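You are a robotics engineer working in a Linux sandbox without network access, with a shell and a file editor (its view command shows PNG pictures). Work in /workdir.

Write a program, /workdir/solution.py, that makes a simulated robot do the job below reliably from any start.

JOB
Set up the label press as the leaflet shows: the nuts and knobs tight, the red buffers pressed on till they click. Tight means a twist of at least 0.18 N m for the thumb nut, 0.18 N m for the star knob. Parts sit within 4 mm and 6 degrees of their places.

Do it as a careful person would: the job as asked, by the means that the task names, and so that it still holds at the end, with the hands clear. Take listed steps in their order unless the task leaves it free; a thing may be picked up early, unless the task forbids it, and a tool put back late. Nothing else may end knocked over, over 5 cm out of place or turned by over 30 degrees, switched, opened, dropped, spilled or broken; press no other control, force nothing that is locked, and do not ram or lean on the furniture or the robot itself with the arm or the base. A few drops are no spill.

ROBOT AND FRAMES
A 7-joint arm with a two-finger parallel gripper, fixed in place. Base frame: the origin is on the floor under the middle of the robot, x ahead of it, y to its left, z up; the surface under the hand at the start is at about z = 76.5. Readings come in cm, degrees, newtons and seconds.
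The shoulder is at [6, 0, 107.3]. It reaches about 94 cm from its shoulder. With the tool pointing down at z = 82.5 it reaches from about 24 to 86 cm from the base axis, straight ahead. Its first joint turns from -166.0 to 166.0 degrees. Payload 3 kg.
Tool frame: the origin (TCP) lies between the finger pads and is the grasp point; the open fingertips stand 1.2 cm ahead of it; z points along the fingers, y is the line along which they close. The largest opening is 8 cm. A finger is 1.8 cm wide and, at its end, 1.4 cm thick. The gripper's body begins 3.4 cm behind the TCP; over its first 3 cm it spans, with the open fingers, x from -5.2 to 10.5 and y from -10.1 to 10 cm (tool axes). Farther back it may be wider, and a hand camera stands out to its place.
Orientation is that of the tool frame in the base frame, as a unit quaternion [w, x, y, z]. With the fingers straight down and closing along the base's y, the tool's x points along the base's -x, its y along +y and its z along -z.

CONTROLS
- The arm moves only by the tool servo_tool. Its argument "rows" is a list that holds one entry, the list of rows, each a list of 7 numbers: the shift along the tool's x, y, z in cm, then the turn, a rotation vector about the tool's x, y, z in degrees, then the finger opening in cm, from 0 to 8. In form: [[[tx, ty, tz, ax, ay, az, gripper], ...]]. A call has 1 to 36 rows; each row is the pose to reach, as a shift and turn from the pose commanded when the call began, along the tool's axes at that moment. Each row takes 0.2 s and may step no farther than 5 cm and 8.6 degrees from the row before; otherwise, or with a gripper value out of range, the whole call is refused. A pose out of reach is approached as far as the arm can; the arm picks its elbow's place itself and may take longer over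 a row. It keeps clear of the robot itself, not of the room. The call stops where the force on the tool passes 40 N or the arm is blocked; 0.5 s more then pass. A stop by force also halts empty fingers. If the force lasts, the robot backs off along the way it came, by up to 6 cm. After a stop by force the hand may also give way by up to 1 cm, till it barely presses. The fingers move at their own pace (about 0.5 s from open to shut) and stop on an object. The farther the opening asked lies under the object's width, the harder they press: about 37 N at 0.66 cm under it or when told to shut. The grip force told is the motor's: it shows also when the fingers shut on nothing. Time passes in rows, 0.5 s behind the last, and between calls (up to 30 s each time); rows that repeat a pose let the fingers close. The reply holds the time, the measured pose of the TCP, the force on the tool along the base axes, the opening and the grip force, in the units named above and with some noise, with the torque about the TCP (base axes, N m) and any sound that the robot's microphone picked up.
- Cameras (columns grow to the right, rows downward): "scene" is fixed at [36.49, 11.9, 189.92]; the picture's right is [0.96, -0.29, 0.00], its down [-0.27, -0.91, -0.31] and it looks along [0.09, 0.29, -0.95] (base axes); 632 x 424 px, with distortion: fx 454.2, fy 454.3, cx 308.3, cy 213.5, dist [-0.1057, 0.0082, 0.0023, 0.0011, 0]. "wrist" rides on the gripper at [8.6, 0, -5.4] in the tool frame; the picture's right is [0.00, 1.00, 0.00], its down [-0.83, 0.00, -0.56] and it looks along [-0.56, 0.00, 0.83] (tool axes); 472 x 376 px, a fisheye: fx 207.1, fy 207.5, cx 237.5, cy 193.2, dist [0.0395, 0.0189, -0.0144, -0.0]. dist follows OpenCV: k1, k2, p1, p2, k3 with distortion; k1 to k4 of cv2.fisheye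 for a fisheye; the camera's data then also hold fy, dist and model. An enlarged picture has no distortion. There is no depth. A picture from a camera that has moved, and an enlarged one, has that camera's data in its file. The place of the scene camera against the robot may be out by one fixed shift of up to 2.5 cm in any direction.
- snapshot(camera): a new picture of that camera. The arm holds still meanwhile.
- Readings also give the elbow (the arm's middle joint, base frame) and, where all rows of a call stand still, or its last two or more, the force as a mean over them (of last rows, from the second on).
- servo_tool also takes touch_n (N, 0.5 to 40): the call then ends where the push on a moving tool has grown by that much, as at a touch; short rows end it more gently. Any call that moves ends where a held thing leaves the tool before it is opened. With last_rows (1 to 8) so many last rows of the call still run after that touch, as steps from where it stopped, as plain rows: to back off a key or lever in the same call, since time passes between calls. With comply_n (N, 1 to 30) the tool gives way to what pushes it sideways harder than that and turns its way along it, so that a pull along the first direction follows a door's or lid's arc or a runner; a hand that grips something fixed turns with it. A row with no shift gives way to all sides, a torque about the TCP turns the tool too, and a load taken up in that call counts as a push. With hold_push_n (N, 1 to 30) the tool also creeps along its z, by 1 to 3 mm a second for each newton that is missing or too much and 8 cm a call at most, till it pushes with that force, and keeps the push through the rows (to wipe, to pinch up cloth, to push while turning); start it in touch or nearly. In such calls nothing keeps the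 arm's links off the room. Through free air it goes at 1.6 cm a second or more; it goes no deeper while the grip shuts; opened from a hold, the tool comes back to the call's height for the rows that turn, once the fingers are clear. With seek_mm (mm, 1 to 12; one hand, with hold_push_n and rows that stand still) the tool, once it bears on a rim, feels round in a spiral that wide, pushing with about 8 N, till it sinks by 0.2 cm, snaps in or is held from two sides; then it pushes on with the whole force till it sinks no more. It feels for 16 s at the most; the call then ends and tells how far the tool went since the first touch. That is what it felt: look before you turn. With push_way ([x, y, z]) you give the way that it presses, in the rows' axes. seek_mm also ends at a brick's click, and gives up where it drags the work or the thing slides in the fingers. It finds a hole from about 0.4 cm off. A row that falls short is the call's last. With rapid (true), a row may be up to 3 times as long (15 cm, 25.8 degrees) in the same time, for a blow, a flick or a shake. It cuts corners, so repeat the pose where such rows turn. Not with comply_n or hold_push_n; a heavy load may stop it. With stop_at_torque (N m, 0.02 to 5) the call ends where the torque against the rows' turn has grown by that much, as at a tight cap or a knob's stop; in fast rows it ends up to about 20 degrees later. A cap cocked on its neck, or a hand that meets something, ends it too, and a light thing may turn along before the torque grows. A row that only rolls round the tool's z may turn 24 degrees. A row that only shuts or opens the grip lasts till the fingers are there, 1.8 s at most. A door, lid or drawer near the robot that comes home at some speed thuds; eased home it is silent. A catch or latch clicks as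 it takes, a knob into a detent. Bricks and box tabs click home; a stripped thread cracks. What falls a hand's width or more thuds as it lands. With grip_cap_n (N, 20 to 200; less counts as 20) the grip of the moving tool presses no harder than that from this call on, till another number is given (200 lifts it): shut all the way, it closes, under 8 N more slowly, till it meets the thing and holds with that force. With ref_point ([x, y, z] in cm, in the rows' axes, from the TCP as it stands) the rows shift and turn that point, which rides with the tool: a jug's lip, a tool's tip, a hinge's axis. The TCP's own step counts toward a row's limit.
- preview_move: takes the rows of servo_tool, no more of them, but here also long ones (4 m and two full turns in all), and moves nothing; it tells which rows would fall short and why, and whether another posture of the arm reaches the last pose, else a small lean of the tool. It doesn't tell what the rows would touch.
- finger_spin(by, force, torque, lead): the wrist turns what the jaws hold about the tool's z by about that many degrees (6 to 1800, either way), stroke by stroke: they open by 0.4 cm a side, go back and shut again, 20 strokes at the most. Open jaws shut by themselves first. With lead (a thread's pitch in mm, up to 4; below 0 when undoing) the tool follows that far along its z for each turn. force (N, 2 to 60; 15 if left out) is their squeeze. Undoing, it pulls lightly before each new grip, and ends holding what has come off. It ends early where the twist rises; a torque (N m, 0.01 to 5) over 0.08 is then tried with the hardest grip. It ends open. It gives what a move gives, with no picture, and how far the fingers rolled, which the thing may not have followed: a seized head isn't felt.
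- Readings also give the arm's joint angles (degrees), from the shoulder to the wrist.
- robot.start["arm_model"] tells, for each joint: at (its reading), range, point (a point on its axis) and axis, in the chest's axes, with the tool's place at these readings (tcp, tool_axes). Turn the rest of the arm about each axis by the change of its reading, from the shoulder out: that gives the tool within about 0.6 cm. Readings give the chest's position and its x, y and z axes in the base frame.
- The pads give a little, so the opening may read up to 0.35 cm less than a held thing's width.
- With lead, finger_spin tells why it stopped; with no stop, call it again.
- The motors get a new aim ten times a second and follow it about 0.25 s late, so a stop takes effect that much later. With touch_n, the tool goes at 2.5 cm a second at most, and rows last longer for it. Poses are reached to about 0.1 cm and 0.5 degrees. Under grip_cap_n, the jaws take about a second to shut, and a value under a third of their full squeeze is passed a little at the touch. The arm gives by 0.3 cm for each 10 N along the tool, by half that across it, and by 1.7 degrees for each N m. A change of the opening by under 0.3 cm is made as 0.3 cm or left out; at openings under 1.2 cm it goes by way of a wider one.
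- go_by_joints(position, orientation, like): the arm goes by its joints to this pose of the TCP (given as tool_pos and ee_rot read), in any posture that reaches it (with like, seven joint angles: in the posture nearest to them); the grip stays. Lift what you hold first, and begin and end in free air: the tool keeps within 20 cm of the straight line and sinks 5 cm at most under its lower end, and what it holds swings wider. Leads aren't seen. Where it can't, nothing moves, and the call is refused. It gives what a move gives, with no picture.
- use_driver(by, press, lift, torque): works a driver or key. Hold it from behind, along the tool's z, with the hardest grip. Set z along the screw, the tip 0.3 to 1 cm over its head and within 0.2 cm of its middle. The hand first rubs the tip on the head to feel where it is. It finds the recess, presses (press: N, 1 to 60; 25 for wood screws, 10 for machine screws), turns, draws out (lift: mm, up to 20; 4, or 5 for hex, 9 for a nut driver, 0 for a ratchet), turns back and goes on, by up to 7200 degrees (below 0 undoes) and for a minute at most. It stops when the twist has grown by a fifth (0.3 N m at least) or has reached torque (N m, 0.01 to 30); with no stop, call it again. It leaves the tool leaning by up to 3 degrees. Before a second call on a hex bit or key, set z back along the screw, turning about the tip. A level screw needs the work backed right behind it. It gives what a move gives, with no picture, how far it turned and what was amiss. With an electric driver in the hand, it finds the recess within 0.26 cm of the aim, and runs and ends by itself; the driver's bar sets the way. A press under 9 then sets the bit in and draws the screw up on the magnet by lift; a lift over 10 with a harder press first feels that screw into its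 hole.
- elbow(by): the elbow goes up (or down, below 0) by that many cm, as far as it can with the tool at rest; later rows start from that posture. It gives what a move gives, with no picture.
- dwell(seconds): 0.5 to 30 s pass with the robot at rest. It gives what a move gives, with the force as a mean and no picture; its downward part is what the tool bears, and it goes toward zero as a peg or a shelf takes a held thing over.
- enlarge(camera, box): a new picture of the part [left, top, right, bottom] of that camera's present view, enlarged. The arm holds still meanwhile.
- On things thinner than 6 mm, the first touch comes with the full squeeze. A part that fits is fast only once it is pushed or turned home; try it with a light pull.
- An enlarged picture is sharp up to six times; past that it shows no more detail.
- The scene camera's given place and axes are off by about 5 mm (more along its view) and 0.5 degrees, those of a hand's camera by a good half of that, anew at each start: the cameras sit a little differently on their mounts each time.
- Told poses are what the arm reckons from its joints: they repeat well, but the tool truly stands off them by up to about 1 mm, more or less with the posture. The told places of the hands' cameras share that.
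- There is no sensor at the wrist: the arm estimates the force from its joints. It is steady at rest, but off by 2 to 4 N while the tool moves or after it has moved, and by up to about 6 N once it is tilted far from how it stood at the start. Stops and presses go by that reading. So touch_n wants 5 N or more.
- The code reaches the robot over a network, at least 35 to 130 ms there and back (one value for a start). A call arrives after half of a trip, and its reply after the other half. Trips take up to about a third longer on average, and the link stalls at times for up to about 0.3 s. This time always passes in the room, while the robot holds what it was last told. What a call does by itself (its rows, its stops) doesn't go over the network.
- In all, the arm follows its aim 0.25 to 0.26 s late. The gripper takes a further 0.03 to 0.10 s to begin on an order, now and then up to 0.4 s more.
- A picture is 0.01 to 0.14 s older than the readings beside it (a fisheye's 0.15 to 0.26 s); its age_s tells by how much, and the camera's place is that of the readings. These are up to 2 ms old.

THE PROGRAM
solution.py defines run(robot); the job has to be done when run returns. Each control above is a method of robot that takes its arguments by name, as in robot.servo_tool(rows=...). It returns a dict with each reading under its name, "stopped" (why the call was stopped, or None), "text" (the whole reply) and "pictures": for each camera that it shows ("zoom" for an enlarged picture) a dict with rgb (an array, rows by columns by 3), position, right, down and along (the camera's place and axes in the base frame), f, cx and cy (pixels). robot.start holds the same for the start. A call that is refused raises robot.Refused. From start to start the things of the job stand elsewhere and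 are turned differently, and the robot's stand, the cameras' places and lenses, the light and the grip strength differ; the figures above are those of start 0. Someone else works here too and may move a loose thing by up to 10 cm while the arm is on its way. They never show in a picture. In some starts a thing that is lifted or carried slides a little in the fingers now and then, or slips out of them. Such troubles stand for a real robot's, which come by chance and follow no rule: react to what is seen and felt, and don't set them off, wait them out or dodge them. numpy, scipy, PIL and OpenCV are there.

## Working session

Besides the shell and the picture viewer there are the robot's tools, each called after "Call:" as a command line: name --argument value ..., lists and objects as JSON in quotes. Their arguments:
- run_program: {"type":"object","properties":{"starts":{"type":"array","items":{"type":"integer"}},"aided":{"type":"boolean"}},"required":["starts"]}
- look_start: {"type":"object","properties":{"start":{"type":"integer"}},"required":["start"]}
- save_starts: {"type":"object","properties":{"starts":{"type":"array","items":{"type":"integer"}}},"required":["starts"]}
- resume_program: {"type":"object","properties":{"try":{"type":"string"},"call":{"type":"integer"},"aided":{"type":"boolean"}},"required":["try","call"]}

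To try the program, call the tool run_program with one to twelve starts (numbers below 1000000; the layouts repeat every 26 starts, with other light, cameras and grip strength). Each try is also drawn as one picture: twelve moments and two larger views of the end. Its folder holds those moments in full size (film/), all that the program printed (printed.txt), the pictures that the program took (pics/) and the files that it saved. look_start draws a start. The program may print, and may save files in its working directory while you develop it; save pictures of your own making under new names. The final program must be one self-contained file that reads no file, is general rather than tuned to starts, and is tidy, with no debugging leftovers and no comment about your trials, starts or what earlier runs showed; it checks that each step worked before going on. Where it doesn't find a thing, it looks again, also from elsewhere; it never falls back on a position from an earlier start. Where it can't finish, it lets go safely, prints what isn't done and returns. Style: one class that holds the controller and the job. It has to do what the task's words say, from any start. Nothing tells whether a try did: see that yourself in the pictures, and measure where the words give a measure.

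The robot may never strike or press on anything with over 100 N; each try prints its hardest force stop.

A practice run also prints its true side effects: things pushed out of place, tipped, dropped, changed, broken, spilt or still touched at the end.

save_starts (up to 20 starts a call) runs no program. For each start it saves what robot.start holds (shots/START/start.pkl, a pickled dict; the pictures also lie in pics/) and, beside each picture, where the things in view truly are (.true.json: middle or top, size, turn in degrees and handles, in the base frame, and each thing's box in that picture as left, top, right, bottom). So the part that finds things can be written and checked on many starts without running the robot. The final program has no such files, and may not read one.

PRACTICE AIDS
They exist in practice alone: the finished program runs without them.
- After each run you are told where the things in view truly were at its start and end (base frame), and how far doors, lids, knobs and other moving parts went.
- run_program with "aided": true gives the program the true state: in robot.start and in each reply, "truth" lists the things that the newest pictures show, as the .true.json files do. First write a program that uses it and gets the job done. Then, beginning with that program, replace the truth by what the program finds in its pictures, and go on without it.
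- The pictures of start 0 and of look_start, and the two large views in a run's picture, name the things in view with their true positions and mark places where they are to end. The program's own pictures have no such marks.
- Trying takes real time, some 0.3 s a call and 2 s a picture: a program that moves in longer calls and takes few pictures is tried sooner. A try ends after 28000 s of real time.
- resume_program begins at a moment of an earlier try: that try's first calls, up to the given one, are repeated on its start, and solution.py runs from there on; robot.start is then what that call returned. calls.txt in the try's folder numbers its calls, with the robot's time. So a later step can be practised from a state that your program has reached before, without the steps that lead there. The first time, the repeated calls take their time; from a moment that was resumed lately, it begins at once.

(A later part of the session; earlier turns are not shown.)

Call:
run_program --starts '[71,193,194,195,196,197,42,43,44,46,47,48]'

```text
start 71: the program ran to its end; ended at 1665 s after 779 calls; force stops 0; side effects: none; picture: runs/037_start71/film.png
truly, at the start (base frame, cm): bearing block middle [91.7, -22.8, 76.0], turned -8.0 degrees; bearing strap middle [53.5, -26.1, 75.0], turned 73.0 degrees; guide peg middle [75.2, 11.4, 75.2], turned 103.0 degrees; bearing block middle [43.7, -30.4, 76.0], turned -133.0 degrees; bearing strap middle [66.4, -34.7, 75.0], turned -70.0 degrees; guide peg middle [80.8, -32.6, 77.2], turned 3.0 degrees; hinge arm middle [52.7, 36.0, 76.4], turned -82.0 degrees; label platen middle [65.4, -23.4, 75.3], turned -120.0 degrees; label screen middle [74.1, 41.4, 75.3], turned -6.0 degrees; screen clamp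 middle [42.3, 49.7, 75.0], turned 97.0 degrees; label squeegee middle [79.9, -18.1, 77.2], turned 87.0 degrees; sealed ink pot middle [55.1, -42.0, 76.6], turned 145.0 degrees; thumb nut middle [65.7, -43.9, 75.2], turned 26.0 degrees; rubber buffer middle [73.9, -42.3, 75.4], turned -147.0 degrees; thumb nut middle [45.0, -19.9, 75.2], turned -151.0 degrees; rubber buffer middle [51.2, -19.8, 75.4], turned 15.0 degrees
truly, at the end (base frame, cm): bearing block middle [68.5, 13.5, 78.0], turned -90.0 degrees; bearing strap middle [68.5, -3.6, 80.0], turned 90.0 degrees; guide peg middle [53.0, 15.9, 77.8], turned -59.0 degrees; bearing block middle [68.4, -3.6, 78.0], turned -90.0 degrees; bearing strap middle [68.5, 13.5, 80.0], turned -90.0 degrees; guide peg middle [53.0, -5.9, 77.8], turned -28.0 degrees; hinge arm middle [65.8, 5.0, 79.6], turned -90.0 degrees; label screen middle [56.0, 5.1, 79.1], turned -91.0 degrees; screen clamp middle [63.5, 5.0, 80.4], turned 90.0 degrees; label squeegee middle [55.9, -10.2, 79.2], turned 0.0 degrees; sealed ink pot middle [56.1, 20.3, 78.6], turned -139.0 degrees; thumb nut middle [70.4, -3.5, 81.3], turned 140.0 degrees; thumb nut middle [70.4, 13.5, 81.2], turned -110.0 degrees; star knob middle [63.5, 1.5, 81.8], turned 115.0 degrees; star knob middle [63.6, 8.5, 81.8], turned -148.0 degrees; peg stand middle [74.5, -26.5, 75.4], turned -90.0 degrees
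The label press is set up.

start 193: the program ran to its end; ended at 1011 s after 415 calls; force stops 0; side effects: none; picture: runs/037_start193/film.png
truly, at the start (base frame, cm): bearing block middle [60.5, 14.2, 76.0], turned 52.0 degrees; bearing strap middle [56.2, 24.4, 75.0], turned -49.0 degrees; guide peg middle [56.1, 50.6, 77.2], turned 5.0 degrees; bearing block middle [52.7, 13.7, 76.0], turned 44.0 degrees; bearing strap middle [68.7, 8.3, 75.0], turned 76.0 degrees; guide peg middle [77.2, 13.5, 77.2], turned -32.0 degrees; hinge arm middle [12.5, 61.9, 76.4], turned -11.0 degrees; label platen middle [68.8, 23.0, 75.3], turned -58.0 degrees; label screen middle [27.7, 80.3, 75.3], turned 63.0 degrees; screen clamp middle [16.2, 41.4, 75.0], turned 130.0 degrees; label squeegee middle [63.8, -1.2, 77.2], turned -127.0 degrees; sealed ink pot middle [82.3, 38.0, 76.6], turned -56.0 degrees; thumb nut middle [58.3, 6.8, 75.2], turned -124.0 degrees; rubber buffer middle [63.4, 44.7, 75.4], turned -143.0 degrees; thumb nut middle [36.2, 24.0, 75.2], turned -139.0 degrees; rubber buffer middle [80.8, 17.3, 75.4], turned 28.0 degrees
truly, at the end (base frame, cm): bearing block middle [54.4, 42.4, 78.0], turned 135.0 degrees; bearing strap middle [54.5, 42.4, 80.0], turned -45.0 degrees; guide peg middle [56.1, 50.6, 77.2], turned 5.0 degrees; bearing block middle [42.4, 54.4, 78.0], turned 135.0 degrees; bearing strap middle [42.5, 54.4, 80.0], turned 135.0 degrees; guide peg middle [77.2, 13.5, 77.2], turned -32.0 degrees; hinge arm middle [46.5, 46.5, 79.6], turned -45.0 degrees; label platen middle [39.6, 39.6, 77.3], turned -45.0 degrees; label screen middle [27.7, 80.3, 75.3], turned 63.0 degrees; screen clamp middle [16.2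, 41.4, 75.0], turned 130.0 degrees; label squeegee middle [63.8, -1.2, 77.2], turned -127.0 degrees; sealed ink pot middle [82.3, 38.0, 76.6], turned -56.0 degrees; thumb nut middle [43.8, 55.8, 81.2], turned -73.0 degrees; rubber buffer middle [61.1, 45.9, 75.3], turned 30.0 degrees; thumb nut middle [55.8, 43.8, 81.2], turned -146.0 degrees; rubber buffer middle [39.2, 29.3, 77.4], turned 58.0 degrees
Setback: the platen slipped out of the fingers
Setback: the buffer slipped out of the fingers
Setback: the buffer can't be taken where it lies
Setback: the buffer can't be taken where it lies
Setback: the buffer can't be taken where it lies
Setback: the buffer can't be taken where it lies
Setback: the buffer can't be taken where it lies
Setback: the buffer can't be taken where it lies
Not done: buffer, peg, peg, screen, clamp, knob, knob, pot, squeegee

start 194: the program ran to its end; ended at 1532 s after 685 calls; force stops 0; side effects: none; picture: runs/037_start194/film.png
truly, at the start (base frame, cm): bearing block middle [53.1, 13.8, 76.0], turned 108.0 degrees; bearing strap middle [81.5, 10.1, 75.0], turned 88.0 degrees; guide peg middle [58.6, 51.5, 77.2], turned -17.0 degrees; bearing block middle [42.4, 18.4, 76.0], turned -115.0 degrees; bearing strap middle [79.5, -0.1, 75.0], turned 55.0 degrees; guide peg middle [76.2, 5.5, 77.2], turned 124.0 degrees; hinge arm middle [17.5, 55.5, 76.4], turned -43.0 degrees; label platen middle [69.6, 23.8, 75.3], turned -36.0 degrees; label screen middle [27.0, 78.9, 75.3], turned -15.0 degrees; screen clamp middle [15.3, 44.9, 75.0], turned 145.0 degrees; label squeegee middle [75.9, 17.6, 77.2], turned -141.0 degrees; sealed ink pot middle [88.4, 34.3, 76.6], turned 155.0 degrees; thumb nut middle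 [70.8, 37.7, 75.2], turned -22.0 degrees; rubber buffer middle [61.0, 13.8, 75.4], turned -43.0 degrees; thumb nut middle [65.2, 0.7, 75.2], turned -79.0 degrees; rubber buffer middle [59.9, 20.5, 75.4], turned -59.0 degrees
truly, at the end (base frame, cm): bearing block middle [57.9, 38.9, 78.0], turned 135.0 degrees; bearing strap middle [58.0, 38.9, 80.0], turned 135.0 degrees; guide peg middle [33.3, 41.7, 77.8], turned 12.0 degrees; bearing block middle [45.9, 50.9, 78.0], turned -45.0 degrees; bearing strap middle [45.9, 50.9, 80.0], turned 135.0 degrees; guide peg middle [48.7, 26.3, 77.8], turned 154.0 degrees; hinge arm middle [50.1, 43.0, 79.6], turned -45.0 degrees; label screen middle [43.1, 36.2, 79.1], turned -46.0 degrees; screen clamp middle [48.6, 41.4, 80.4], turned 135.0 degrees; label squeegee middle [53.9, 25.4, 79.2], turned -135.0 degrees; sealed ink pot middle [32.5, 46.8, 78.6], turned 111.0 degrees; thumb nut middle [47.3, 52.3, 81.2], turned 156.0 degrees; thumb nut middle [59.3, 40.3, 81.2], turned -39.0 degrees; star knob middle [51.0, 38.9, 81.8], turned -63.0 degrees; star knob middle [46.1, 43.9, 81.8], turned 110.0 degrees; peg stand middle [78.5, 26.9, 75.4], turned -45.0 degrees
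The label press is set up.

start 195: the program ran to its end; ended at 1616 s after 735 calls; force stops 3, the hardest at 40 N; side effects: none; picture: runs/037_start195/film.png
truly, at the start (base frame, cm): bearing block middle [49.6, 57.0, 76.0], turned 46.0 degrees; bearing strap middle [64.3, 4.0, 75.0], turned 87.0 degrees; guide peg middle [67.5, 38.1, 77.2], turned -116.0 degrees; bearing block middle [47.0, 12.6, 76.0], turned -150.0 degrees; bearing strap middle [33.6, 19.2, 75.0], turned 172.0 degrees; guide peg middle [53.7, 5.0, 77.2], turned -115.0 degrees; hinge arm middle [8.0, 61.1, 76.4], turned -45.0 degrees; label platen middle [59.5, 28.5, 75.3], turned -41.0 degrees; label screen middle [17.2, 79.3, 75.3], turned -15.0 degrees; screen clamp middle [2.8, 55.1, 75.0], turned 124.0 degrees; label squeegee middle [74.2, 43.4, 77.2], turned -149.0 degrees; sealed ink pot middle [49.5, 19.0, 76.6], turned -77.0 degrees; thumb nut middle [56.3, -2.6, 75.2], turned -171.0 degrees; rubber buffer middle [70.6, 35.8, 75.4], turned -47.0 degrees; thumb nut middle [61.1, 45.4, 75.2], turned -154.0 degrees; rubber buffer middle [52.8, 24.0, 75.4], turned 134.0 degrees
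truly, at the end (base frame, cm): bearing block middle [47.4, 42.4, 78.0], turned -45.0 degrees; bearing strap middle [47.4, 42.4, 80.0], turned 135.0 degrees; guide peg middle [38.1, 29.7, 77.8], turned -101.0 degrees; bearing block middle [35.3, 54.4, 78.0], turned -45.0 degrees; bearing strap middle [35.4, 54.4, 80.0], turned 134.0 degrees; guide peg middle [22.7, 45.1, 77.8], turned -57.0 degrees; hinge arm middle [39.6, 46.4, 79.6], turned -45.0 degrees; label screen middle [32.6, 39.5, 79.1], turned -45.0 degrees; screen clamp middle [37.9, 44.9, 80.4], turned 134.0 degrees; label squeegee middle [43.2, 28.8, 79.2], turned -135.0 degrees; sealed ink pot middle [21.7, 50.3, 78.6], turned -32.0 degrees; thumb nut middle [48.7, 43.8, 81.2], turned -113.0 degrees; thumb nut middle [36.7, 55.8, 81.2], turned -95.0 degrees; star knob middle [35.5, 47.4, 81.8], turned 103.0 degrees; star knob middle [40.4, 42.4, 81.8], turned 85.0 degrees; peg stand middle [67.9, 30.4, 75.4], turned -45.0 degrees
Setback: the arm slipped out of the fingers
Setback: the nut slipped out of the fingers
The label press is set up.

start 196: the program ran to its end; ended at 1624 s after 727 calls; force stops 0; side effects: none; picture: runs/037_start196/film.png
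truly, at the start (base frame, cm): bearing block middle [40.8, 13.0, 76.0], turned -139.0 degrees; bearing strap middle [70.9, -11.1, 75.0], turned 91.0 degrees; guide peg middle [48.2, 13.0, 77.2], turned -170.0 degrees; bearing block middle [81.3, 29.1, 76.0], turned -178.0 degrees; bearing strap middle [76.2, 4.2, 75.0], turned -37.0 degrees; guide peg middle [86.2, 16.8, 77.2], turned 24.0 degrees; hinge arm middle [9.2, 58.7, 76.4], turned -41.0 degrees; label platen middle [61.8, -1.8, 75.3], turned 32.0 degrees; label screen middle [35.9, 76.2, 75.3], turned 61.0 degrees; screen clamp middle [12.6, 43.9, 75.0], turned -52.0 degrees; label squeegee middle [65.4, 17.8, 77.2], turned 56.0 degrees; sealed ink pot middle [67.7, 8.9, 76.6], turned -153.0 degrees; thumb nut middle [59.5, 50.5, 75.2], turned 29.0 degrees; rubber buffer middle [57.1, 20.6, 75.4], turned -148.0 degrees; thumb nut middle [60.7, 10.7, 75.2], turned -8.0 degrees; rubber buffer middle [76.1, 12.9, 75.4], turned -35.0 degrees
truly, at the end (base frame, cm): bearing block middle [54.4, 35.3, 78.0], turned -45.0 degrees; bearing strap middle [54.5, 35.3, 80.0], turned 135.0 degrees; guide peg middle [45.2, 22.7, 77.8], turned -155.0 degrees; bearing block middle [42.4, 47.4, 78.0], turned 135.0 degrees; bearing strap middle [42.5, 47.4, 80.0], turned -45.0 degrees; guide peg middle [29.8, 38.1, 77.8], turned 79.0 degrees; hinge arm middle [46.5, 39.5, 79.6], turned -45.0 degrees; label screen middle [39.6, 32.7, 79.1], turned -45.0 degrees; screen clamp middle [44.9, 37.9, 80.4], turned -45.0 degrees; label squeegee middle [50.3, 21.7, 79.2], turned 44.0 degrees; sealed ink pot middle [28.8, 43.2, 78.6], turned -93.0 degrees; thumb nut middle [55.8, 36.7, 81.2], turned -179.0 degrees; thumb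 nut middle [43.8, 48.7, 81.2], turned 16.0 degrees; star knob middle [42.4, 40.4, 81.8], turned 154.0 degrees; star knob middle [47.4, 35.4, 81.8], turned 110.0 degrees; peg stand middle [75.0, 23.3, 75.4], turned -45.0 degrees
The label press is set up.

start 197: the program ran to its end; ended at 1675 s after 762 calls; force stops 1, the hardest at 40 N; side effects: none; picture: runs/037_start197/film.png
truly, at the start (base frame, cm): bearing block middle [82.4, 14.7, 76.0], turned -49.0 degrees; bearing strap middle [56.1, 19.3, 75.0], turned 158.0 degrees; guide peg middle [62.6, 42.0, 77.2], turned -89.0 degrees; bearing block middle [57.8, -5.3, 76.0], turned -120.0 degrees; bearing strap middle [65.0, 5.2, 75.0], turned 61.0 degrees; guide peg middle [68.0, 39.1, 77.2], turned -126.0 degrees; hinge arm middle [11.9, 59.5, 76.4], turned -53.0 degrees; label platen middle [63.2, 26.2, 75.3], turned -44.0 degrees; label screen middle [28.4, 78.6, 75.3], turned -148.0 degrees; screen clamp middle [4.1, 52.6, 75.0], turned -62.0 degrees; label squeegee middle [84.1, 38.5, 77.2], turned -43.0 degrees; sealed ink pot middle [60.3, 13.4, 76.6], turned -74.0 degrees; thumb nut middle [46.4, 14.3, 75.2], turned -101.0 degrees; rubber buffer middle [52.7, 0.5, 75.4], turned 97.0 degrees; thumb nut middle [72.9, 11.5, 75.2], turned 93.0 degrees; rubber buffer middle [49.3, 4.5, 75.4], turned -6.0 degrees
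truly, at the end (base frame, cm): bearing block middle [50.9, 38.9, 78.0], turned -45.0 degrees; bearing strap middle [38.8, 50.9, 80.0], turned 135.0 degrees; guide peg middle [41.6, 26.3, 77.8], turned -42.0 degrees; bearing block middle [38.9, 50.9, 78.0], turned -44.0 degrees; bearing strap middle [50.9, 38.9, 80.0], turned 135.0 degrees; guide peg middle [26.2, 41.6, 77.8], turned -94.0 degrees; hinge arm middle [43.0, 43.0, 79.6], turned -45.0 degrees; label screen middle [36.0, 36.2, 79.1], turned -46.0 degrees; screen clamp middle [41.4, 41.4, 80.4], turned -46.0 degrees; label squeegee middle [46.8, 25.4, 79.2], turned -135.0 degrees; sealed ink pot middle [25.3, 46.6, 78.6], turned -13.0 degrees; thumb nut middle [40.2, 52.3, 81.2], turned -63.0 degrees; thumb nut middle [52.3, 40.2, 81.2], turned 126.0 degrees; star knob middle [38.9, 43.9, 81.8], turned -166.0 degrees; star knob middle [43.9, 38.9, 81.8], turned -65.0 degrees; peg stand middle [71.4, 26.9, 75.4], turned -45.0 degrees
Setback: the block can't be made out in the fingers
Setback: the block can't be made out in the fingers
Setback: the block slipped out of the fingers
The label press is set up.

start 42: the program ran to its end; ended at 1660 s after 786 calls; force stops 1, the hardest at 40 N; side effects: none; picture: runs/037_start42/film.png
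truly, at the start (base frame, cm): bearing block middle [51.7, 25.8, 76.0], turned 50.0 degrees; bearing strap middle [64.2, 30.4, 75.0], turned 0.0 degrees; guide peg middle [65.6, 48.9, 77.2], turned 23.0 degrees; bearing block middle [80.7, 27.8, 76.0], turned -13.0 degrees; bearing strap middle [60.8, 15.7, 75.0], turned 135.0 degrees; guide peg middle [58.1, 28.6, 77.2], turned 173.0 degrees; hinge arm middle [8.1, 69.5, 76.4], turned -47.0 degrees; label platen middle [55.6, 36.1, 75.3], turned -153.0 degrees; label screen middle [19.9, 80.3, 75.3], turned -52.0 degrees; screen clamp middle [-3.1, 65.6, 75.0], turned -53.0 degrees; label squeegee middle [77.6, 14.7, 77.2], turned -125.0 degrees; sealed ink pot middle [53.3, 55.5, 76.6], turned -150.0 degrees; thumb nut middle [65.4, 21.1, 75.2], turned 47.0 degrees; rubber buffer middle [57.5, 23.1, 75.4], turned -147.0 degrees; thumb nut middle [40.6, 23.2, 75.2], turned 105.0 degrees; rubber buffer middle [71.3, 19.5, 75.4], turned -38.0 degrees
truly, at the end (base frame, cm): bearing block middle [47.4, 49.4, 78.0], turned 135.0 degrees; bearing strap middle [35.4, 61.5, 80.0], turned -45.0 degrees; guide peg middle [38.1, 36.8, 77.8], turned 36.0 degrees; bearing block middle [35.3, 61.5, 78.0], turned -45.0 degrees; bearing strap middle [47.4, 49.5, 80.0], turned 135.0 degrees; guide peg middle [22.7, 52.2, 77.8], turned -142.0 degrees; hinge arm middle [39.5, 53.6, 79.6], turned -45.0 degrees; label screen middle [32.5, 46.7, 79.1], turned -45.0 degrees; screen clamp middle [37.8, 52.0, 80.4], turned -45.0 degrees; label squeegee middle [43.2, 35.9, 79.2], turned -135.0 degrees; sealed ink pot middle [21.8, 57.4, 78.6], turned -120.0 degrees; thumb nut middle [48.7, 50.9, 81.2], turned 64.0 degrees; thumb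 nut middle [36.7, 62.9, 81.2], turned -159.0 degrees; star knob middle [40.3, 49.5, 81.8], turned -10.0 degrees; star knob middle [35.4, 54.5, 81.8], turned 91.0 degrees; peg stand middle [67.9, 37.5, 75.4], turned -45.0 degrees
Setback: the nut slipped out of the fingers
Setback: the nut lies the other way up
Setback: the nut slipped out of the fingers
Setback: the nut lies the other way up
Setback: the nut slipped out of the fingers
Setback: the nut lies the other way up
The label press is set up.

start 43: the program ran to its end; ended at 1531 s after 709 calls; force stops 0; side effects: none; picture: runs/037_start43/film.png
truly, at the start (base frame, cm): bearing block middle [68.0, -8.3, 76.0], turned -88.0 degrees; bearing strap middle [67.8, 38.1, 75.0], turned 105.0 degrees; guide peg middle [60.9, 38.4, 75.2], turned 135.0 degrees; bearing block middle [61.8, 6.8, 76.0], turned 127.0 degrees; bearing strap middle [79.1, 0.8, 75.0], turned 139.0 degrees; guide peg middle [69.2, 4.3, 77.2], turned -124.0 degrees; hinge arm middle [15.6, 56.1, 76.4], turned -40.0 degrees; label platen middle [62.6, 21.7, 75.3], turned -126.0 degrees; label screen middle [24.3, 75.6, 75.3], turned 56.0 degrees; screen clamp middle [13.2, 44.8, 75.0], turned -72.0 degrees; label squeegee middle [88.5, 15.1, 77.2], turned 108.0 degrees; sealed ink pot middle [54.2, 49.9, 76.6], turned 80.0 degrees; thumb nut middle [57.2, 14.0, 75.2], turned -97.0 degrees; rubber buffer middle [57.4, 2.0, 75.4], turned 123.0 degrees; thumb nut middle [34.4, 20.4, 75.2], turned 134.0 degrees; rubber buffer middle [75.3, 8.4, 75.4], turned -170.0 degrees
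truly, at the end (base frame, cm): bearing block middle [54.4, 35.3, 78.0], turned -45.0 degrees; bearing strap middle [42.5, 47.4, 80.0], turned 134.0 degrees; guide peg middle [29.8, 38.1, 77.8], turned 130.0 degrees; bearing block middle [42.4, 47.3, 78.0], turned 135.0 degrees; bearing strap middle [54.5, 35.4, 80.0], turned 135.0 degrees; guide peg middle [45.2, 22.7, 77.8], turned -93.0 degrees; hinge arm middle [46.6, 39.4, 79.6], turned -45.0 degrees; label screen middle [39.6, 32.6, 79.1], turned -45.0 degrees; screen clamp middle [45.0, 37.9, 80.4], turned -45.0 degrees; label squeegee middle [50.3, 21.7, 79.2], turned 45.0 degrees; sealed ink pot middle [28.8, 43.2, 78.6], turned 94.0 degrees; thumb nut middle [55.8, 36.7, 81.2], turned -84.0 degrees; thumb nut middle [43.8, 48.7, 81.2], turned 122.0 degrees; star knob middle [42.5, 40.3, 81.8], turned -94.0 degrees; star knob middle [47.5, 35.3, 81.8], turned 154.0 degrees; peg stand middle [74.9, 23.4, 75.4], turned -45.0 degrees
The label press is set up.

start 44: the program ran to its end; ended at 1776 s after 783 calls; force stops 0; side effects: none; picture: runs/037_start44/film.png
truly, at the start (base frame, cm): bearing block middle [43.9, 25.0, 76.0], turned -25.0 degrees; bearing strap middle [32.7, 20.0, 75.0], turned -72.0 degrees; guide peg middle [41.4, 57.1, 77.2], turned 161.0 degrees; bearing block middle [69.7, 43.7, 76.0], turned 111.0 degrees; bearing strap middle [50.0, 11.6, 75.0], turned -100.0 degrees; guide peg middle [47.3, 54.3, 77.2], turned 51.0 degrees; hinge arm middle [2.1, 67.5, 76.4], turned -44.0 degrees; label platen middle [55.3, 31.4, 75.3], turned -56.0 degrees; label screen middle [19.8, 83.8, 75.3], turned 2.0 degrees; screen clamp middle [-2.8, 60.5, 75.0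], turned -25.0 degrees; label squeegee middle [65.9, 17.9, 77.2], turned -67.0 degrees; sealed ink pot middle [77.0, 32.8, 76.6], turned -163.0 degrees; thumb nut middle [73.3, 15.0, 75.2], turned 59.0 degrees; rubber buffer middle [76.0, 41.3, 75.4], turned 49.0 degrees; thumb nut middle [63.9, 10.1, 75.2], turned -59.0 degrees; rubber buffer middle [43.7, 17.3, 75.4], turned -109.0 degrees
truly, at the end (base frame, cm): bearing block middle [43.9, 45.9, 78.0], turned -45.0 degrees; bearing strap middle [31.8, 58.0, 80.0], turned -44.0 degrees; guide peg middle [19.1, 48.7, 77.8], turned 168.0 degrees; bearing block middle [31.9, 58.0, 78.0], turned 135.0 degrees; bearing strap middle [43.8, 45.9, 80.0], turned -45.0 degrees; guide peg middle [34.5, 33.4, 77.8], turned 51.0 degrees; hinge arm middle [35.9, 50.1, 79.6], turned -45.0 degrees; label screen middle [28.9, 43.3, 79.1], turned -46.0 degrees; screen clamp middle [34.3, 48.6, 80.4], turned -46.0 degrees; label squeegee middle [39.7, 32.5, 79.2], turned 45.0 degrees; sealed ink pot middle [18.4, 53.9, 78.6], turned -117.0 degrees; thumb nut middle [45.2, 47.3, 81.2], turned 88.0 degrees; thumb nut middle [33.2, 59.3, 81.2], turned 82.0 degrees; star knob middle [31.8, 51.1, 81.8], turned -149.0 degrees; star knob middle [36.8, 46.1, 81.8], turned 49.0 degrees; peg stand middle [64.3, 33.9, 75.4], turned -45.0 degrees
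Setback: the strap slipped out of the fingers
Setback: the nut is not where it was
The label press is set up.

start 46: the program ran to its end; ended at 1578 s after 714 calls; force stops 0; side effects: none; picture: runs/037_start46/film.png
truly, at the start (base frame, cm): bearing block middle [60.0, 9.6, 76.0], turned -174.0 degrees; bearing strap middle [60.1, 21.8, 75.0], turned 134.0 degrees; guide peg middle [56.3, 47.1, 77.2], turned -133.0 degrees; bearing block middle [62.7, 2.8, 76.0], turned -51.0 degrees; bearing strap middle [50.8, 17.1, 75.0], turned 82.0 degrees; guide peg middle [70.5, 19.8, 75.2], turned -46.0 degrees; hinge arm middle [8.8, 59.9, 76.4], turned -45.0 degrees; label platen middle [73.9, 4.6, 75.3], turned 144.0 degrees; label screen middle [22.7, 71.3, 75.3], turned 48.0 degrees; screen clamp middle [2.7, 54.0, 75.0], turned -41.0 degrees; label squeegee middle [85.6, 30.7, 77.2], turned -116.0 degrees; sealed ink pot middle [78.5, 34.7, 76.6], turned -64.0 degrees; thumb nut middle [53.6, 1.3, 75.2], turned -94.0 degrees; rubber buffer middle [55.5, 23.5, 75.4], turned 127.0 degrees; thumb nut middle [77.6, 12.6, 75.2], turned -88.0 degrees; rubber buffer middle [50.3, 8.5, 75.4], turned -7.0 degrees
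truly, at the end (base frame, cm): bearing block middle [50.9, 38.8, 78.0], turned 135.0 degrees; bearing strap middle [50.9, 38.9, 80.0], turned 135.0 degrees; guide peg middle [41.6, 26.3, 77.8], turned -179.0 degrees; bearing block middle [38.8, 50.9, 78.0], turned -45.0 degrees; bearing strap middle [38.9, 50.9, 80.0], turned 135.0 degrees; guide peg middle [26.2, 41.6, 77.8], turned 17.0 degrees; hinge arm middle [43.0, 42.9, 79.6], turned -45.0 degrees; label screen middle [36.1, 36.2, 79.1], turned -46.0 degrees; screen clamp middle [41.5, 41.4, 80.4], turned -46.0 degrees; label squeegee middle [46.8, 25.3, 79.2], turned -135.0 degrees; sealed ink pot middle [25.4, 46.8, 78.6], turned -20.0 degrees; thumb nut middle [40.2, 52.3, 81.2], turned -53.0 degrees; thumb nut middle [52.2, 40.3, 81.2], turned -65.0 degrees; star knob middle [39.0, 43.9, 81.8], turned 129.0 degrees; star knob middle [43.9, 38.9, 81.8], turned 153.0 degrees; peg stand middle [70.7, 26.8, 75.4], turned -52.0 degrees
Setback: the nut is not where it was
Setback: the squeegee has turned in the fingers
The label press is set up.

start 47: the program ran to its end; ended at 1566 s after 673 calls; force stops 0; side effects: none; picture: runs/037_start47/film.png
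truly, at the start (base frame, cm): bearing block middle [46.5, 16.7, 76.0], turned -25.0 degrees; bearing strap middle [61.6, -8.5, 75.0], turned 162.0 degrees; guide peg middle [63.9, 37.5, 77.2], turned 177.0 degrees; bearing block middle [55.2, 6.3, 76.0], turned 100.0 degrees; bearing strap middle [74.4, -0.1, 75.0], turned -41.0 degrees; guide peg middle [40.4, 4.9, 77.2], turned 169.0 degrees; hinge arm middle [5.1, 54.8, 76.4], turned -50.0 degrees; label platen middle [80.3, 33.2, 75.3], turned 137.0 degrees; label screen middle [20.5, 74.6, 75.3], turned 155.0 degrees; screen clamp middle [0.5, 45.8, 75.0], turned 117.0 degrees; label squeegee middle [54.5, 41.5, 77.2], turned -5.0 degrees; sealed ink pot middle [55.3, 25.7, 76.6], turned 7.0 degrees; thumb nut middle [65.9, -3.9, 75.2], turned 137.0 degrees; rubber buffer middle [54.0, -8.8, 75.4], turned 157.0 degrees; thumb nut middle [64.8, 16.1, 75.2], turned -70.0 degrees; rubber buffer middle [63.6, 7.2, 75.4], turned 93.0 degrees
truly, at the end (base frame, cm): bearing block middle [35.3, 47.3, 78.0], turned -45.0 degrees; bearing strap middle [35.4, 47.4, 80.0], turned -45.0 degrees; guide peg middle [22.7, 38.1, 77.8], turned 179.0 degrees; bearing block middle [47.3, 35.3, 78.0], turned 135.0 degrees; bearing strap middle [47.4, 35.4, 80.0], turned -45.0 degrees; guide peg middle [38.1, 22.7, 77.8], turned -161.0 degrees; hinge arm middle [39.4, 39.5, 79.6], turned -45.0 degrees; label screen middle [32.6, 32.7, 79.1], turned -45.0 degrees; screen clamp middle [37.9, 37.9, 80.4], turned 135.0 degrees; label squeegee middle [43.3, 21.8, 79.2], turned 45.0 degrees; sealed ink pot middle [21.8, 43.2, 78.6], turned 22.0 degrees; thumb nut middle [48.7, 36.7, 81.2], turned -178.0 degrees; thumb nut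 middle [36.7, 48.7, 81.2], turned -29.0 degrees; star knob middle [40.3, 35.5, 81.8], turned 159.0 degrees; star knob middle [35.3, 40.4, 81.8], turned 60.0 degrees; peg stand middle [67.9, 23.4, 75.4], turned -45.0 degrees
The label press is set up.

start 48: the program ran to its end; ended at 1542 s after 673 calls; force stops 0; side effects: none; picture: runs/037_start48/film.png
truly, at the start (base frame, cm): bearing block middle [9.2, -45.5, 76.0], turned -143.0 degrees; bearing strap middle [-3.4, -54.3, 75.0], turned -127.0 degrees; guide peg middle [12.7, -72.7, 77.2], turned 3.0 degrees; bearing block middle [6.6, -71.6, 76.0], turned 141.0 degrees; bearing strap middle [32.6, -71.5, 75.0], turned 41.0 degrees; guide peg middle [5.7, -39.1, 77.2], turned 101.0 degrees; hinge arm middle [59.3, -4.1, 76.4], turned -133.0 degrees; label platen middle [20.2, -58.1, 75.3], turned -141.0 degrees; label screen middle [84.2, -21.4, 75.3], turned 7.0 degrees; screen clamp middle [41.2, -6.0, 75.0], turned 48.0 degrees; label squeegee middle [38.2, -69.7, 77.2], turned 151.0 degrees; sealed ink pot middle [12.7, -54.4, 76.6], turned -75.0 degrees; thumb nut middle [17.1, -48.5, 75.2], turned 18.0 degrees; rubber buffer middle [10.6, -39.4, 75.4], turned 124.0 degrees; thumb nut middle [14.9, -42.0, 75.2], turned 98.0 degrees; rubber buffer middle [4.0, -57.7, 75.4], turned 20.0 degrees
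truly, at the end (base frame, cm): bearing block middle [50.9, -31.8, 78.0], turned -135.0 degrees; bearing strap middle [38.8, -43.8, 80.0], turned -135.0 degrees; guide peg middle [41.6, -19.2, 77.8], turned 62.0 degrees; bearing block middle [38.8, -43.8, 78.0], turned -135.0 degrees; bearing strap middle [50.9, -31.8, 80.0], turned 45.0 degrees; guide peg middle [26.3, -34.6, 77.8], turned 131.0 degrees; hinge arm middle [42.9, -36.0, 79.6], turned -135.0 degrees; label screen middle [36.1, -29.1, 79.1], turned -135.0 degrees; screen clamp middle [41.4, -34.5, 80.4], turned 45.0 degrees; label squeegee middle [25.2, -39.7, 79.2], turned -45.0 degrees; sealed ink pot middle [46.7, -18.3, 78.6], turned -15.0 degrees; thumb nut middle [40.2, -45.2, 81.2], turned 38.0 degrees; thumb nut middle [52.3, -33.2, 81.2], turned 175.0 degrees; star knob middle [43.8, -31.9, 81.8], turned 74.0 degrees; star knob middle [38.9, -36.9, 81.8], turned -50.0 degrees; peg stand middle [26.9, -64.3, 75.4], turned -135.0 degrees
The label press is set up.
```

```bash
cd /workdir && cp solution.py final_037.py && rm -rf src_bak_037 && cp -r src src_bak_037 && ls runs/037_start193 runs/037_start193/film && ls runs/037_start193/pics | tail -30 && tail -60 runs/037_start193/calls.txt | cut -c1-220
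```

```text
runs/037_start193:
calls.txt
film
film.png
pics
printed.txt
solution.py

runs/037_start193/film:
00_0s.png
01_26s.png
02_66s.png
03_97s.png
04_129s.png
05_169s.png
06_237s.png
07_298s.png
08_464s.png
09_623s.png
10_890s.png
11_1011s.png
404_zoom.json
404_zoom.png
407_zoom.json
407_zoom.png
411_zoom.json
411_zoom.png
421_zoom.json
421_zoom.png
424_zoom.json
424_zoom.png
429_zoom.json
429_zoom.png
432_zoom.json
432_zoom.png
436_zoom.json
436_zoom.png
439_zoom.json
439_zoom.png
444_zoom.json
444_zoom.png
447_zoom.json
447_zoom.png
451_zoom.json
451_zoom.png
454_zoom.json
454_zoom.png
459_zoom.json
459_zoom.png
462_zoom.json
462_zoom.png
356 819.6 s servo_tool
357 821.2 s servo_tool
358 822.8 s servo_tool
359 824.0 s servo_tool
360 824.2 s enlarge
361 829.5 s preview_move
362 833.1 s servo_tool
363 833.2 s enlarge
364 843.8 s preview_move
365 850.3 s servo_tool
366 850.4 s enlarge
367 852.8 s servo_tool
368 854.2 s servo_tool
369 855.6 s servo_tool
370 855.8 s preview_move
371 857.1 s servo_tool
372 858.5 s servo_tool
373 860.0 s servo_tool
374 860.2 s preview_move
375 864.2 s servo_tool
376 864.4 s enlarge
377 870.6 s preview_move
378 873.8 s servo_tool
379 873.9 s enlarge
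380 890.4 s servo_tool
381 890.6 s preview_move
382 892.9 s servo_tool
383 893.0 s enlarge
384 894.7 s preview_move
385 897.1 s servo_tool
386 897.2 s enlarge
387 912.7 s servo_tool
388 913.0 s preview_move
389 915.2 s servo_tool
390 915.3 s enlarge
391 922.2 s preview_move
392 924.6 s servo_tool
393 924.7 s enlarge
394 939.8 s servo_tool
395 940.1 s preview_move
396 942.3 s servo_tool
397 942.4 s enlarge
398 948.7 s preview_move
399 951.2 s servo_tool
400 951.3 s enlarge
401 966.5 s servo_tool
402 966.8 s preview_move
403 969.0 s servo_tool
404 969.1 s enlarge
405 971.0 s preview_move
406 973.4 s servo_tool
407 973.5 s enlarge
408 988.7 s servo_tool
409 989.0 s preview_move
410 991.2 s servo_tool
411 991.3 s enlarge
412 992.9 s preview_move
413 995.3 s servo_tool
414 995.5 s enlarge
415 1010.5 s servo_tool
```

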